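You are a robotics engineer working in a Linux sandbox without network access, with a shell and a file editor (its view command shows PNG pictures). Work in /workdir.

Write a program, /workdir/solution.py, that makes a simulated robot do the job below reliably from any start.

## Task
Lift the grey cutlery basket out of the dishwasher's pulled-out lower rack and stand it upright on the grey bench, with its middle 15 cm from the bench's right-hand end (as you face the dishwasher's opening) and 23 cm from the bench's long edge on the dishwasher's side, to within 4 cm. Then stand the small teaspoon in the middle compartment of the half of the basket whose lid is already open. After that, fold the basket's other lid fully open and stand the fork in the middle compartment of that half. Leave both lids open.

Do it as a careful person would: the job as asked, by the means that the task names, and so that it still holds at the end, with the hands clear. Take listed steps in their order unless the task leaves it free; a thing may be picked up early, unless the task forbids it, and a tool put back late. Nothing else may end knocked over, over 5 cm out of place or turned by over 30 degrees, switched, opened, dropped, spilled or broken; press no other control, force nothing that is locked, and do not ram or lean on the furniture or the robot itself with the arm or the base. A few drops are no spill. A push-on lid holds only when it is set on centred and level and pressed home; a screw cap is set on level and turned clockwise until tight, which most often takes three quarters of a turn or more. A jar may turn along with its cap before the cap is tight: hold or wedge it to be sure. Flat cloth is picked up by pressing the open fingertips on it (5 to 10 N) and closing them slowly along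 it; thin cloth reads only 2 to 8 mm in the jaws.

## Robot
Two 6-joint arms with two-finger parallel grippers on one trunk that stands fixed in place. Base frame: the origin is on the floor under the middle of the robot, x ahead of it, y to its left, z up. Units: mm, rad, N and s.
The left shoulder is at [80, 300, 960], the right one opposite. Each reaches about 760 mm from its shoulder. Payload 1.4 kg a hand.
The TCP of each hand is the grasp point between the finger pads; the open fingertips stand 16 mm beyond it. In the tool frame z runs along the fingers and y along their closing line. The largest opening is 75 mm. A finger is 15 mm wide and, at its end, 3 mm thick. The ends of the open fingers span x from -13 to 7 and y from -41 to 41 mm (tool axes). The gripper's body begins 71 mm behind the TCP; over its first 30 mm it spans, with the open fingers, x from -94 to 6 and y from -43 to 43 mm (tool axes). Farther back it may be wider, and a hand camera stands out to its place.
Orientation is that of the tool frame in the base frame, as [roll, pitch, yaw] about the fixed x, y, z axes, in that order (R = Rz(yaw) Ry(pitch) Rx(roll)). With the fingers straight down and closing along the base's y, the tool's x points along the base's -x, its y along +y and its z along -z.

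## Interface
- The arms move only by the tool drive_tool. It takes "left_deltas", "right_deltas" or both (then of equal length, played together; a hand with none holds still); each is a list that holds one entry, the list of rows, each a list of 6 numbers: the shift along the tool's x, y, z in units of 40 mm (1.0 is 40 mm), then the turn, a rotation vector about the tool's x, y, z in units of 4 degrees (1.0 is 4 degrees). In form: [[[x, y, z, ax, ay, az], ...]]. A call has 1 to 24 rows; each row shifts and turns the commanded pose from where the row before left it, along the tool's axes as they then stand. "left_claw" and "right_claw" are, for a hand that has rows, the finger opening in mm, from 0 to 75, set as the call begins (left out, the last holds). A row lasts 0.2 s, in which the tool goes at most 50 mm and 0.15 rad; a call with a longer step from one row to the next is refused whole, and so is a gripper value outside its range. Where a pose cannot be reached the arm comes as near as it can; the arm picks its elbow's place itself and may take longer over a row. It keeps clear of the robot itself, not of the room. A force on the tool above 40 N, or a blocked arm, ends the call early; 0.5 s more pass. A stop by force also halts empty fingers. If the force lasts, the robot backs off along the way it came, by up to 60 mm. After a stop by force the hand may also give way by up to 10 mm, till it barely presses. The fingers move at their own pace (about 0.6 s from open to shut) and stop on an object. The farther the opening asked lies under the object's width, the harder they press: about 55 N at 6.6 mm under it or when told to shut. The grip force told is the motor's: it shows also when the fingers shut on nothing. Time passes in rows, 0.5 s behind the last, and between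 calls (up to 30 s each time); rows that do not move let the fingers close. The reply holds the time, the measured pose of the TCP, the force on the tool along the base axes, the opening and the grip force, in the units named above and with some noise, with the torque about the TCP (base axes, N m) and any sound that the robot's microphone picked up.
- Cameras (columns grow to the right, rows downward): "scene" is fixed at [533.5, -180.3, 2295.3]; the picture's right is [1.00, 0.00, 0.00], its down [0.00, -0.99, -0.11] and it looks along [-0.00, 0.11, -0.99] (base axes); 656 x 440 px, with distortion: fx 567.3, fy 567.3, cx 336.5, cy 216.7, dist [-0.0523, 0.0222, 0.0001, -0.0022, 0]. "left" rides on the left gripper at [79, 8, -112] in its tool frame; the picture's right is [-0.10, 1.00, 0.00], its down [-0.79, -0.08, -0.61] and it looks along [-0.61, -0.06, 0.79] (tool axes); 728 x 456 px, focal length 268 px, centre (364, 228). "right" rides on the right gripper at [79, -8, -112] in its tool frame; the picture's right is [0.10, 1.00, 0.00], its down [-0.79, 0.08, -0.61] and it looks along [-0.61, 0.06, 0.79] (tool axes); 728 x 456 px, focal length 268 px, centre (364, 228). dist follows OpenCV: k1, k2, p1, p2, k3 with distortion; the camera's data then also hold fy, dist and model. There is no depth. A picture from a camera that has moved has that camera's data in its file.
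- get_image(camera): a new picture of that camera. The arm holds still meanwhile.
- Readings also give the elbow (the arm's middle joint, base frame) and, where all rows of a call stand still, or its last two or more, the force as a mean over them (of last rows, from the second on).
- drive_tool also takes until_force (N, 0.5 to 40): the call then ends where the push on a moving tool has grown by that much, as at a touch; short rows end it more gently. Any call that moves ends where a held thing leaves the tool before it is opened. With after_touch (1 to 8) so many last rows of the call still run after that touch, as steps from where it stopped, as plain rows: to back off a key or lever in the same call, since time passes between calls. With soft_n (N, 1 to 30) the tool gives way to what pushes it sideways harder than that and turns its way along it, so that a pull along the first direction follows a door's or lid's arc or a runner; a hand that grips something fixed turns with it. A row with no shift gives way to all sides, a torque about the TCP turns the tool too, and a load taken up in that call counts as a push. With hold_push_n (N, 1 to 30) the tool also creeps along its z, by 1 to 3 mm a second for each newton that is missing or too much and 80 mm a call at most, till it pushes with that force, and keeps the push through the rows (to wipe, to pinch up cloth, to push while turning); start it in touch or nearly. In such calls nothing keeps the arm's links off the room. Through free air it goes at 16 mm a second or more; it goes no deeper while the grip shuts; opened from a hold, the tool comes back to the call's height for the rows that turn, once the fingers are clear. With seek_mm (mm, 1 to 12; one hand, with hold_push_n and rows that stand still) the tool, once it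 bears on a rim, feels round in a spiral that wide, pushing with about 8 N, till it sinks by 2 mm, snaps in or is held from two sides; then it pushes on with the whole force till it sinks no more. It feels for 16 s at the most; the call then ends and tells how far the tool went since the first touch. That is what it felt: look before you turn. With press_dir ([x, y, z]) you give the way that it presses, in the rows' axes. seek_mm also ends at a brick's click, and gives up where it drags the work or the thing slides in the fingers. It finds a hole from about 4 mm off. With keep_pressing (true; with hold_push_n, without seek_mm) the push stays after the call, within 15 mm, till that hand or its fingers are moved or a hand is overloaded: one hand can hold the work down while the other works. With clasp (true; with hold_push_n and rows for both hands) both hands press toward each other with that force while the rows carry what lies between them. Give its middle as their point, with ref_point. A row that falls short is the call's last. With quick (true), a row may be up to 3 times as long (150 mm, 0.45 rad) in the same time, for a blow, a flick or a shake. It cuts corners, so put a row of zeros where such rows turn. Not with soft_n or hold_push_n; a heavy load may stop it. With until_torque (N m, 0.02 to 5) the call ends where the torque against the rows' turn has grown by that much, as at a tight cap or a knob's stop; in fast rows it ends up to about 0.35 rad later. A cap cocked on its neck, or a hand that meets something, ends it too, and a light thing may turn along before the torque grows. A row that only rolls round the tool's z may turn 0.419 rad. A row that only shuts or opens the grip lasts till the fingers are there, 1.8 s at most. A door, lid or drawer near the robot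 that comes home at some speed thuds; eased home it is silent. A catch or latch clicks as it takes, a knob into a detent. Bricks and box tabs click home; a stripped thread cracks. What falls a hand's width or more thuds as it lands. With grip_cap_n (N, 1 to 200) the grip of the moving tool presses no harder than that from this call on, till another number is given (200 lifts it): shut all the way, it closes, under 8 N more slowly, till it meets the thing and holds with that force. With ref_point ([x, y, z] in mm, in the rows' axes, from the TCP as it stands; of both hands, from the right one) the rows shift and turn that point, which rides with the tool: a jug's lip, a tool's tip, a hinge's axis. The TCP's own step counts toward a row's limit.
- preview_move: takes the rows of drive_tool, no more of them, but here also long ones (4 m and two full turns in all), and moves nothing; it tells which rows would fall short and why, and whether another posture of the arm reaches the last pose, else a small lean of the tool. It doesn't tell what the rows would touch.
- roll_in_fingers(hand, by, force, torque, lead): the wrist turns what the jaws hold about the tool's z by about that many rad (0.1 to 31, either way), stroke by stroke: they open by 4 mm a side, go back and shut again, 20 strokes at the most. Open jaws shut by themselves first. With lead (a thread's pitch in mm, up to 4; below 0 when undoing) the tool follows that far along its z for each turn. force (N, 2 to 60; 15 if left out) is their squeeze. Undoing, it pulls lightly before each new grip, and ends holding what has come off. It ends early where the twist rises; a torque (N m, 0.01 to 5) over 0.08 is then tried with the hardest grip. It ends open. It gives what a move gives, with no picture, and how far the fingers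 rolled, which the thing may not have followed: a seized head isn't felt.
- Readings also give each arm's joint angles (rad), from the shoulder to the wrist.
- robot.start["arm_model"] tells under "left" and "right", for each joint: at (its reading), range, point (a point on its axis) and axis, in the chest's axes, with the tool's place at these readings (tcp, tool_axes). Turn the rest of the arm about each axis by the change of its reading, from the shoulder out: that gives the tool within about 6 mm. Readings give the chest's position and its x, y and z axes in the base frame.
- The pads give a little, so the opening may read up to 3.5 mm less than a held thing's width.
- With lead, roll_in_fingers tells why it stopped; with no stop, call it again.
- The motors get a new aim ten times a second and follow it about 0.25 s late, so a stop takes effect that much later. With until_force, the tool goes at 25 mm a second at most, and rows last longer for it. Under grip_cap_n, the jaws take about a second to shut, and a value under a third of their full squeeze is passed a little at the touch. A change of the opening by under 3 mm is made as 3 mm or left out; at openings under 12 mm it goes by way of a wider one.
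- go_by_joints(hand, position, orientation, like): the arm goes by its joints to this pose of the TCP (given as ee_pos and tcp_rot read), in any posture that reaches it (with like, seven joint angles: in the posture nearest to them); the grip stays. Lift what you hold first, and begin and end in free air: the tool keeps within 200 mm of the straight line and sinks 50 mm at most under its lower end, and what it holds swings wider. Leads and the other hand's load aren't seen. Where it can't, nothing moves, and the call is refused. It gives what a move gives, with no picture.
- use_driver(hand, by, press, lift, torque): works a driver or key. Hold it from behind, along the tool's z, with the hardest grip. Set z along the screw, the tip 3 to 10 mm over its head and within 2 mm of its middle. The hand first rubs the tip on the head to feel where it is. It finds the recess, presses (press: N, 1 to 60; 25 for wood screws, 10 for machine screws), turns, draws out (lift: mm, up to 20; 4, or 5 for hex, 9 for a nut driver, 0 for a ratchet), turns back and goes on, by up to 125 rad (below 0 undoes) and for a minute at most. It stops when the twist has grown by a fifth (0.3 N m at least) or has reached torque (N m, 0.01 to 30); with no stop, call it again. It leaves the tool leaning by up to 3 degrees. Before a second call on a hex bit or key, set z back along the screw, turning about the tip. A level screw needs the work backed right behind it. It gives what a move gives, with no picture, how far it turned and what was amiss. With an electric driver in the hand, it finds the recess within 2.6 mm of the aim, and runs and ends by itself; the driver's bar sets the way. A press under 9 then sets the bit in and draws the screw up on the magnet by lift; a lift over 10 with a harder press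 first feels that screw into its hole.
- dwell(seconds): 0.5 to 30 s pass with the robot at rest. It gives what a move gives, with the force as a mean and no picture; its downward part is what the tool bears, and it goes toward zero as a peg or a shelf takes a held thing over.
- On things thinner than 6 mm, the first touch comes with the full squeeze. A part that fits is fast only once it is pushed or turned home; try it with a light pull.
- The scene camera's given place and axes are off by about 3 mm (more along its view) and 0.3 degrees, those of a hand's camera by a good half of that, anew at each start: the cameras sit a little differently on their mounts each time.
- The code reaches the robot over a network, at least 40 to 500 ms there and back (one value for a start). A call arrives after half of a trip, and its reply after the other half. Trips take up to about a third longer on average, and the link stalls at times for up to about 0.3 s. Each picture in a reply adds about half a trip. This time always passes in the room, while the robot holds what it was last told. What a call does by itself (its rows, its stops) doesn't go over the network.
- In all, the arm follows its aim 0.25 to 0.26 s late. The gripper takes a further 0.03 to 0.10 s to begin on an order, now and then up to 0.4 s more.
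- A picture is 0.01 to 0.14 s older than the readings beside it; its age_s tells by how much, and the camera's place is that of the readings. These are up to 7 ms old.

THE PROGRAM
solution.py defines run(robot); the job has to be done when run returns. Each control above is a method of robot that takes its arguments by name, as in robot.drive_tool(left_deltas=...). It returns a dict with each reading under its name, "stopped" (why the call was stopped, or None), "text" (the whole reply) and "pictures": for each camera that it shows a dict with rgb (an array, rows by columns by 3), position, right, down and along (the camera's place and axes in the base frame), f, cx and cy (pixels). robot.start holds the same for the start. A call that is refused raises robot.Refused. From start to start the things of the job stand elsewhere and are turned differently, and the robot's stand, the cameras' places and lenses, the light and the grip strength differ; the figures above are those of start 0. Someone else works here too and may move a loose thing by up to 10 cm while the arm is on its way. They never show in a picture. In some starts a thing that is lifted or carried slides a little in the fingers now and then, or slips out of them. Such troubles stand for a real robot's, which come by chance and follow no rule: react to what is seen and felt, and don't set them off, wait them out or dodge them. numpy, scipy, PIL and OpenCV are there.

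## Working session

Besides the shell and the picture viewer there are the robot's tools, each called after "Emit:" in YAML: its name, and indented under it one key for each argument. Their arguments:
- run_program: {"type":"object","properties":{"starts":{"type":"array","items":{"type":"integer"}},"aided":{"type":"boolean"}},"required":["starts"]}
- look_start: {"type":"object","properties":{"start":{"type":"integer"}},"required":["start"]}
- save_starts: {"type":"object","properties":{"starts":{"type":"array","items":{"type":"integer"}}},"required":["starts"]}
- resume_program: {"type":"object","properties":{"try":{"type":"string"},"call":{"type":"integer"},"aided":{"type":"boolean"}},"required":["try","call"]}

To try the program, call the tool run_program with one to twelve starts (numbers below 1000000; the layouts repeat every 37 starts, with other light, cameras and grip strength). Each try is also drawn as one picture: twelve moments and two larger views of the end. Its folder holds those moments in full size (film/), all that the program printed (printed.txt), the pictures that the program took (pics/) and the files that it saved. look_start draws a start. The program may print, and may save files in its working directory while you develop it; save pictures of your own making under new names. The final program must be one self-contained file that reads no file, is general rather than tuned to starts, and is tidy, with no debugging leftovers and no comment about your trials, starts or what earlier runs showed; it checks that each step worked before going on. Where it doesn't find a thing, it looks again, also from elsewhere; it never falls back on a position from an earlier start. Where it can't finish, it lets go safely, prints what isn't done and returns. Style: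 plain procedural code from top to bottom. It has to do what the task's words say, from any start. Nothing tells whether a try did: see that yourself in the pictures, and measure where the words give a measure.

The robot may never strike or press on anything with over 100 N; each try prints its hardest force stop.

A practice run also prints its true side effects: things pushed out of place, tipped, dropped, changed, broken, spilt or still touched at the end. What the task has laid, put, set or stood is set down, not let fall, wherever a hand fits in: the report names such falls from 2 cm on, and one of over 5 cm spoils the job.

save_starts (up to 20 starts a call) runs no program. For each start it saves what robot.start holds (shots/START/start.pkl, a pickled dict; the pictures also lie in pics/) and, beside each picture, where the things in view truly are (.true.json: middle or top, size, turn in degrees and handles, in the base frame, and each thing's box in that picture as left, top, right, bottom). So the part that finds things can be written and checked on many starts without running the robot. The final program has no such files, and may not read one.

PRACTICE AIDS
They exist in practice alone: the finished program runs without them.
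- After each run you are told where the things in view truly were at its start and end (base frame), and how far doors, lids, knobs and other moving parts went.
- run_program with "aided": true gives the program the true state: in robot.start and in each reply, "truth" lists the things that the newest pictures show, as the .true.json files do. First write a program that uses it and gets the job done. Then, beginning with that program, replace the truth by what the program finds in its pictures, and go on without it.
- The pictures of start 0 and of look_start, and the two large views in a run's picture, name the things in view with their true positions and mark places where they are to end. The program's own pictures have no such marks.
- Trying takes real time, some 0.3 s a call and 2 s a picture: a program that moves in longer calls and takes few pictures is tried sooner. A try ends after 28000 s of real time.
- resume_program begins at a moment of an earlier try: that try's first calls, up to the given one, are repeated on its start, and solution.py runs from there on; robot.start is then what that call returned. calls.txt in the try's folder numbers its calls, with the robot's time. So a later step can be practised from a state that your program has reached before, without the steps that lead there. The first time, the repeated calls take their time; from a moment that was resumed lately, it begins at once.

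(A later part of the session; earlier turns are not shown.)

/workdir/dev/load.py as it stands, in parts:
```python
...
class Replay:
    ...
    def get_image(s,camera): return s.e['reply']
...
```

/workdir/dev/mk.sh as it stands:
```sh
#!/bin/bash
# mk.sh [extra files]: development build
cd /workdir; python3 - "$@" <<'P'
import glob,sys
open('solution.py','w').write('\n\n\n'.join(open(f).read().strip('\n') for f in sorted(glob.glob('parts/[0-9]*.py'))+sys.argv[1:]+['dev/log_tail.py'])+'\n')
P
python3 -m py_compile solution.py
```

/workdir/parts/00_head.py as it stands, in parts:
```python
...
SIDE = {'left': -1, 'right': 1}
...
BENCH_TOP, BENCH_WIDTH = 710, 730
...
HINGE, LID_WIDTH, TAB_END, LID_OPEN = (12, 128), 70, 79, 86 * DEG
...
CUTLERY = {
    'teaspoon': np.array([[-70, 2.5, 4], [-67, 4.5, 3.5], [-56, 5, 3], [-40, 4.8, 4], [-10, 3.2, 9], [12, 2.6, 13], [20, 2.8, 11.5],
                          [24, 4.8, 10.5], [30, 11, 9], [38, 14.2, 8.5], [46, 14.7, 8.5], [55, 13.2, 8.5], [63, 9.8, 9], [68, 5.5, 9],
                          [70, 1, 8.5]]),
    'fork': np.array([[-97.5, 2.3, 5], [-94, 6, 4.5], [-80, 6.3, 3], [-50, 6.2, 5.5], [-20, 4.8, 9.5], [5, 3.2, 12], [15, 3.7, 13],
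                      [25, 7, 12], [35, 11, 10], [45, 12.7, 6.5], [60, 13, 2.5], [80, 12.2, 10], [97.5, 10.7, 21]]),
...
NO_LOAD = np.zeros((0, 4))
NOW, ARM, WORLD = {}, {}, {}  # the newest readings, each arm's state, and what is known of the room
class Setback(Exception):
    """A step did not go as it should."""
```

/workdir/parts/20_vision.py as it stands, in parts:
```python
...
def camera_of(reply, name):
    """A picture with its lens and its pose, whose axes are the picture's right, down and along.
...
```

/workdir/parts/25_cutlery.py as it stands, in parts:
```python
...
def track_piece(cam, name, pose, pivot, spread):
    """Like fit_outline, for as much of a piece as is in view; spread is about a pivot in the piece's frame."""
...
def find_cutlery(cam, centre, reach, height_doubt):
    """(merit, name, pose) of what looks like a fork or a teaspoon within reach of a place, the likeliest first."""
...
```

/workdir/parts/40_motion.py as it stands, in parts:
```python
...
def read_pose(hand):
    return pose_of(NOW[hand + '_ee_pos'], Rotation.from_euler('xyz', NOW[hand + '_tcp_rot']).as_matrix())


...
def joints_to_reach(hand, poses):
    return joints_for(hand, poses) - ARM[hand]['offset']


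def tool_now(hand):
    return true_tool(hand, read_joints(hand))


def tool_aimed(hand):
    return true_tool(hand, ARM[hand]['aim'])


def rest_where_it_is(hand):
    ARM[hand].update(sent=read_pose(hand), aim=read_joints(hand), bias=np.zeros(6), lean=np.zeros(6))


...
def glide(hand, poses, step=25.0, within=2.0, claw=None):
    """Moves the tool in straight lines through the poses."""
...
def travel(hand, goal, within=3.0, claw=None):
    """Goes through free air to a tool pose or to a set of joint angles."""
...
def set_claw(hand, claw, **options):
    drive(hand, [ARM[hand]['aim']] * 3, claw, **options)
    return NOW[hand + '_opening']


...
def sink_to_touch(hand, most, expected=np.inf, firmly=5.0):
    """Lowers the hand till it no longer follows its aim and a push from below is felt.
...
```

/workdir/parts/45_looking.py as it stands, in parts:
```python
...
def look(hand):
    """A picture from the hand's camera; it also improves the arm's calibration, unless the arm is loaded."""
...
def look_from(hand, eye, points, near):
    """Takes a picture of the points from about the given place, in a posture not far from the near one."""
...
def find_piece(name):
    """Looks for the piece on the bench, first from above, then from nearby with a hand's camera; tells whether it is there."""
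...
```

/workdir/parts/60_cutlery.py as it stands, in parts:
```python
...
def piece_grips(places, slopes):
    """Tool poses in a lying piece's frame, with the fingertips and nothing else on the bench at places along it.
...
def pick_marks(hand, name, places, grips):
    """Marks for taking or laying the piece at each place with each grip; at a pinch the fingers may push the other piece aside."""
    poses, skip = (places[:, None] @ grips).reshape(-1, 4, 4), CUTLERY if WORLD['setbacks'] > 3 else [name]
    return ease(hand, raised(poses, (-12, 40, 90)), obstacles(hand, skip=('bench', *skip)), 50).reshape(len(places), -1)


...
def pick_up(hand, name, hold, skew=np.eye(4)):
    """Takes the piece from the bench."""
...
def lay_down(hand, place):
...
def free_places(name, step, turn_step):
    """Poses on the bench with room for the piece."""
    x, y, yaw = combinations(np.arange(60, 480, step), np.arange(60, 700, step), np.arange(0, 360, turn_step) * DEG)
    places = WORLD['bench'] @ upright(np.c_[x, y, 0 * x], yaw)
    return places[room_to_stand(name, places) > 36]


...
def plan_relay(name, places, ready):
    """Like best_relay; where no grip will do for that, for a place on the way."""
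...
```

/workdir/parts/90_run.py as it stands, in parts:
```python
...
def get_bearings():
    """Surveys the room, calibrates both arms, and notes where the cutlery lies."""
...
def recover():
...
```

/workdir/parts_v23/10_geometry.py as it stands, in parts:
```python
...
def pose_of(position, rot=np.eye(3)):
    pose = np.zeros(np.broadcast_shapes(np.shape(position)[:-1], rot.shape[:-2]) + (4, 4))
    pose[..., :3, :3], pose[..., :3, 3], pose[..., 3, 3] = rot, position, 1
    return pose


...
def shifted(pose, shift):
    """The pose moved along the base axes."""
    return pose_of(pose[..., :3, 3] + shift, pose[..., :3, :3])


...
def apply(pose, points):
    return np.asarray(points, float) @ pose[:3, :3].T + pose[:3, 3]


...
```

```bash
cd /workdir; grep -h RESULT runs/026_*/printed.txt | sort -k2,2n -k4,4n | cut -c1-170
```

```text
RESULT 12 -48 56 [7.9, 7.9, 41.8] [7.9, 7.9, 7.9, ([45.0, -4.0, 45.0], 4), ([46.0, -0.0, 35.0], 86), 'laid']
RESULT 12 -48 56 [8.0, 8.0, 29.7] [8.0, 8.0, 8.0, ([32.0, 5.0, 40.0], 2), ([37.0, -8.0, 39.0], 84), 'laid']
RESULT 12 -48 56 [8.1, 8.1, 11.4] ['the left arm was stopped: stopped in row 7 (left hand): the held thing left']
RESULT 12 -48 56 [8.1, 8.1, 34.3] [8.1, 8.1, 8.1, ([31.0, 1.0, 39.0], 5), ([39.0, 3.0, 41.0], 92), 'laid']
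RESULT 12 -48 56 [8.2, 8.2, 31.9] [8.2, 8.2, 8.2, ([32.0, 6.0, 37.0], 3), ([38.0, -2.0, 40.0], 87), 'laid']
RESULT 12 -48 56 [8.3, 8.3, 8.6] ['the left arm was stopped: stopped in row 4 (left hand): the held thing left']
RESULT 12 -48 56 [8.5, 8.5, 8.4] [8.5, 8.5, 8.5, ([49.0, -5.0, 57.0], 12), ([50.0, 2.0, 36.0], 93), 'laid']
RESULT 12 -48 56 [8.8, 8.8, 10.5] [8.8, 8.8, 8.8, ([41.0, -2.0, 39.0], 175), ([41.0, 1.0, 42.0], 88), 'laid']
RESULT 12 -48 64 [7.8, 7.7, 26.6] ['the left arm was stopped: stopped in row 3 (left hand): the held thing left']
RESULT 12 -48 64 [8.0, 8.0, 40.9] [8.0, 8.0, 8.0, ([44.0, -1.0, 39.0], 2), ([45.0, -2.0, 35.0], 87), 'laid']
RESULT 12 -48 64 [8.1, 8.1, 16.2] [8.1, 8.1, 8.1, ([48.0, 1.0, 51.0], 28), ([45.0, -5.0, 47.0], 94), 'the left arm was stopped: stopped in row 4 (left hand): the held thi
RESULT 12 -48 64 [8.2, 8.2, 21.1] [8.2, 8.2, 8.2, ([48.0, -3.0, 37.0], 5), ([47.0, 0.0, 27.0], 83), 'laid']
RESULT 12 -48 64 [8.2, 8.2, 37.6] ['the left arm was stopped: stopped in row 7 (left hand): the held thing left']
RESULT 12 -48 64 [8.4, 8.4, 13.4] [8.4, 8.4, 8.4, ([29.0, 6.0, 47.0], 17), ([33.0, -6.0, 43.0], 99), 'laid']
RESULT 12 -48 64 [8.5, 8.5, 10.0] [8.5, 8.5, 8.5, ([53.0, -5.0, 49.0], 13), ([50.0, 2.0, 30.0], 97), 'laid']
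RESULT 12 -48 64 [8.7, 8.7, 10.9] [8.7, 8.7, 8.7, ([27.0, 3.0, 41.0], 16), ([37.0, -2.0, 42.0], 98), 'laid']
RESULT 25 -48 56 [7.7, 7.7, 34.5] [1.4, 1.4, 1.4, ([25.0, 3.0, 41.0], 84), ([36.0, -1.0, 43.0], 100), 'laid']
RESULT 25 -48 56 [7.8, 7.8, 40.4] [7.8, 7.8, 7.8, ([56.0, -3.0, 48.0], 2), ([55.0, 2.0, 32.0], 85), 'laid']
RESULT 25 -48 56 [7.9, 7.7, 31.7] [7.7, 7.7, 7.7, ([45.0, 1.0, 46.0], 21), ([46.0, 2.0, 38.0], 86), 'laid']
RESULT 25 -48 56 [8.0, 8.0, 37.1] [8.0, 8.0, 8.0, ([31.0, 6.0, 40.0], 1), ([39.0, -6.0, 40.0], 85), 'laid']
RESULT 25 -48 56 [8.0, 8.0, 39.1] ['the left arm was stopped: stopped in row 6 (left hand): the held thing left']
RESULT 25 -48 56 [8.1, 8.1, 32.2] [8.1, 8.1, 8.1, ([55.0, 10.0, 48.0], 4), ([54.0, 2.0, 44.0], 87), 'laid']
RESULT 25 -48 56 [8.1, 8.1, 36.1] [8.1, 8.1, 8.1, ([30.0, 0.0, 34.0], 3), ([42.0, 0.0, 34.0], 84), 'laid']
RESULT 25 -48 56 [8.2, 8.2, 22.2] [8.2, 8.2, 8.2, ([36.0, -0.0, 38.0], 1), ([41.0, 2.0, 37.0], 85), 'laid']
RESULT 25 -48 64 [7.5, 7.5, 39.0] [7.5, 7.8, 7.8, ([42.0, -2.0, 33.0], 13), ([47.0, -0.0, 33.0], 89), 'laid']
RESULT 25 -48 64 [7.7, 7.7, 38.4] ['the left arm was stopped: stopped in row 1 (left hand): the held thing left']
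RESULT 25 -48 64 [8.0, 8.0, 30.8] [8.0, 8.0, 8.0, ([41.0, 4.0, 34.0], 3), ([44.0, -7.0, 33.0], 87), 'laid']
RESULT 25 -48 64 [8.0, 8.0, 33.1] [8.0, 8.0, 8.0, ([36.0, 4.0, 34.0], 1), ([40.0, -6.0, 30.0], 86), 'laid']
RESULT 25 -48 64 [8.0, 8.0, 40.2] [8.0, 8.0, 8.0, ([54.0, -5.0, 39.0], 2), ([54.0, -3.0, 22.0], 85), 'laid']
RESULT 25 -48 64 [8.1, 8.1, 39.1] ['the left arm was stopped: stopped in row 7 (left hand): the held thing left']
RESULT 25 -48 64 [8.2, 8.2, 34.5] ['the left arm was stopped: stopped in row 7 (left hand): the held thing left']
RESULT 25 -48 64 [8.3, 8.3, 25.0] [8.3, 8.3, 8.3, ([45.0, -1.0, 38.0], 6), ([47.0, -2.0, 35.0], 86), 'laid']
RESULT 200 -48 56 [7.7, 7.7, 57.4] [7.7, 'the left arm was stopped: stopped in row 11 (left hand): the held thing lef']
RESULT 200 -48 56 [7.7, 7.7, 58.1] [7.7, 7.7, 7.7, ([46.0, -4.0, 45.0], 1), ([45.0, -2.0, 35.0], 84), 'laid']
RESULT 200 -48 56 [7.8, 7.8, 51.2] [7.8, 7.7, 7.7, ([30.0, 2.0, 35.0], 2), ([37.0, -4.0, 40.0], 83), 'laid']
RESULT 200 -48 56 [7.8, 7.8, 53.9] [7.8, 7.8, 7.7, ([54.0, -3.0, 46.0], 6), ([53.0, 5.0, 30.0], 86), 'laid']
RESULT 200 -48 56 [7.8, 7.8, 54.7] [7.8, 7.8, 7.8, ([33.0, 1.0, 36.0], 1), ([42.0, -0.0, 34.0], 84), 'laid']
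RESULT 200 -48 56 [7.8, 7.8, 58.1] [7.8, 7.8, 7.8, ([36.0, -0.0, 38.0], 2), ([41.0, 3.0, 39.0], 87), 'laid']
RESULT 200 -48 56 [7.9, 7.9, 51.2] [7.9, 7.9, 7.9, ([46.0, 10.0, 41.0], 6), ([41.0, 2.0, 40.0], 87), 'laid']
RESULT 200 -48 56 [8.0, 8.0, 53.0] [8.0, 8.0, 8.0, ([32.0, 7.0, 40.0], 1), ([38.0, -5.0, 40.0], 84), 'laid']
RESULT 200 -48 64 [7.4, 7.4, 58.4] [7.4, 7.4, 7.2, ([46.0, 1.0, 35.0], 13), ([46.0, 0.0, 28.0], 85), 'laid']
RESULT 200 -48 64 [7.5, 7.5, 55.0] [1.0, 'the left arm was stopped: stopped in row 21 (left hand): the held thing lef']
RESULT 200 -48 64 [7.5, 7.5, 58.0] [7.5, 7.5, 7.5, ([38.0, 0.0, 32.0], 15), ([44.0, 2.0, 31.0], 84), 'the left arm was stopped: stopped in row 7 (left hand): the held thi
RESULT 200 -48 64 [7.6, 7.6, 53.9] [7.7, 7.8, 7.8, ([59.0, -5.0, 40.0], 8), ([57.0, 1.0, 21.0], 84), 'laid']
RESULT 200 -48 64 [7.8, 7.8, 50.7] [7.8, 7.8, 7.8, ([39.0, 2.0, 32.0], 1), ([45.0, -6.0, 34.0], 86), 'laid']
RESULT 200 -48 64 [8.0, 8.0, 53.1] [8.0, 8.0, 8.0, ([39.0, 6.0, 36.0], 2), ([43.0, -5.0, 31.0], 86), 'laid']
RESULT 200 -48 64 [8.0, 8.0, 57.3] [8.0, 8.0, 8.0, ([44.0, -0.0, 37.0], 8), ([48.0, -2.0, 37.0], 84), 'laid']
RESULT 200 -48 64 [8.1, 8.1, 50.9] [8.1, 8.1, 8.1, ([60.0, 10.0, 50.0], 10), ([59.0, 3.0, 44.0], 97), 'laid']
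```

```bash
cd /workdir && cat > dev/x_grip2.py <<'E'
def true_piece(hand, name):
    r = WORLD['robot'].get_image(camera=hand)
    t = {x['name']: x for x in r.get('truth', [])}.get(name)
    return None if t is None else (t['tilt'], t['foot_top_z'][1] - t['foot_top_z'][0])

def run(robot):
    NOW.update(robot.start)
    WORLD.update(robot=robot, aside=0, lying={}, standing={}, lids={1: 0, -1: LID_OPEN}, setbacks=0)
    for hand in SIDE:
        mount = inv(read_pose(hand)) @ camera_of(robot.start, hand)['pose']
        ARM[hand] = {'offset': np.zeros(6), 'sightings': [], 'mount': mount, 'claw': 75, 'holds': None, 'load': NO_LOAD, 'trail': []}
        rest_where_it_is(hand)
    get_bearings()
    name, hand = 'teaspoon', 'left'
    random = np.random.default_rng(int(abs(WORLD['basket'][0, 3]) * 1000))
    trials = [(way, slope) for slope in (64, 56, 48) for way in ('0', '15,0', '0,15,0')] * 2
    trials = [trials[k] for k in random.permutation(len(trials))]
    fresh = True
    for rounds in range(26):
        if not trials: break
        way, slope = trials[0]
        grip = piece_grips([-48], [slope])[0]
        record = []
        try:
            if name not in WORLD['lying'] and not find_piece(name): break
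            if pick_marks(hand, name, WORLD['lying'][name][None], piece_grips([-48], [48, 56, 64])[[0, -1]]).min() < 3 and fresh:
                places = free_places(name, 30, 15)
                marks = np.min([pick_marks(hand, name, places, piece_grips([-48], [s])[:1])[:, 0] for s in (48, 56, 64)], 0)
                best = np.argsort(-marks)[:60]
                if pick_marks(hand, name, WORLD['lying'][name][None], grip[None]).max() < 12:
                    mark, h, g, skew, spot = plan_relay(name, places[best], marks[best])
                    pick_up(h, name, g, skew); lay_down(h, spot); continue
            lying = WORLD['lying'][name]
            if fresh:
                over = shifted(lying @ grip, [0, 0, 70]); set_claw(hand, 75)
                cam = look_from(hand, (over @ ARM[hand]['mount'])[:3, 3], apply(lying, CUTLERY[name][[0, -1]] * [1.1, 0, 1]), joints_to_reach(hand, over))
                lying = [pose for merit, kind, pose in find_cutlery(cam, lying[:3, 3], 130, 7) if kind == name][0]
                travel(hand, shifted(lying @ grip, [0, 0, 45]), claw=50)
            fresh = False
            glide(hand, shifted(lying @ grip, [0, 0, 24]), step=12, within=1.5, claw=50)
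            lying, strength = track_piece(look(hand), name, lying, np.zeros(3), [5, 5, 1.5, 1e-3, 1e-3, 0.06])
            if strength < 0.08: raise Setback('lost')
            off = random.normal() * 2
            glide(hand, shifted(lying @ pose_of([0, off, 0]) @ grip, [0, 0, 14]), step=12, within=1.5)
            sink_to_touch(hand, 48, BENCH_TOP + grip[2, 3])
            for claw in way.split(','):
                record.append(set_claw(hand, float(claw)))
            down = tool_now(hand)
            glide(hand, shifted(tool_aimed(hand), [0, 0, 35]), step=12, within=None)
            record += [NOW[hand + '_opening'], true_piece(hand, name)]
            print('RESULT', way, slope, round(off, 1), record); trials.pop(0)
            glide(hand, shifted(down, [0, 0, 1]), step=12, within=None)
            set_claw(hand, 50)
            WORLD['lying'][name] = lying
        except (Setback, IndexError) as trouble:
            print('trouble', way, slope, record, str(trouble)[:75]); recover(); fresh = True; WORLD['lying'].pop(name, None)
E
dev/mk.sh dev/x_grip2.py
```

```text
(no output)
```

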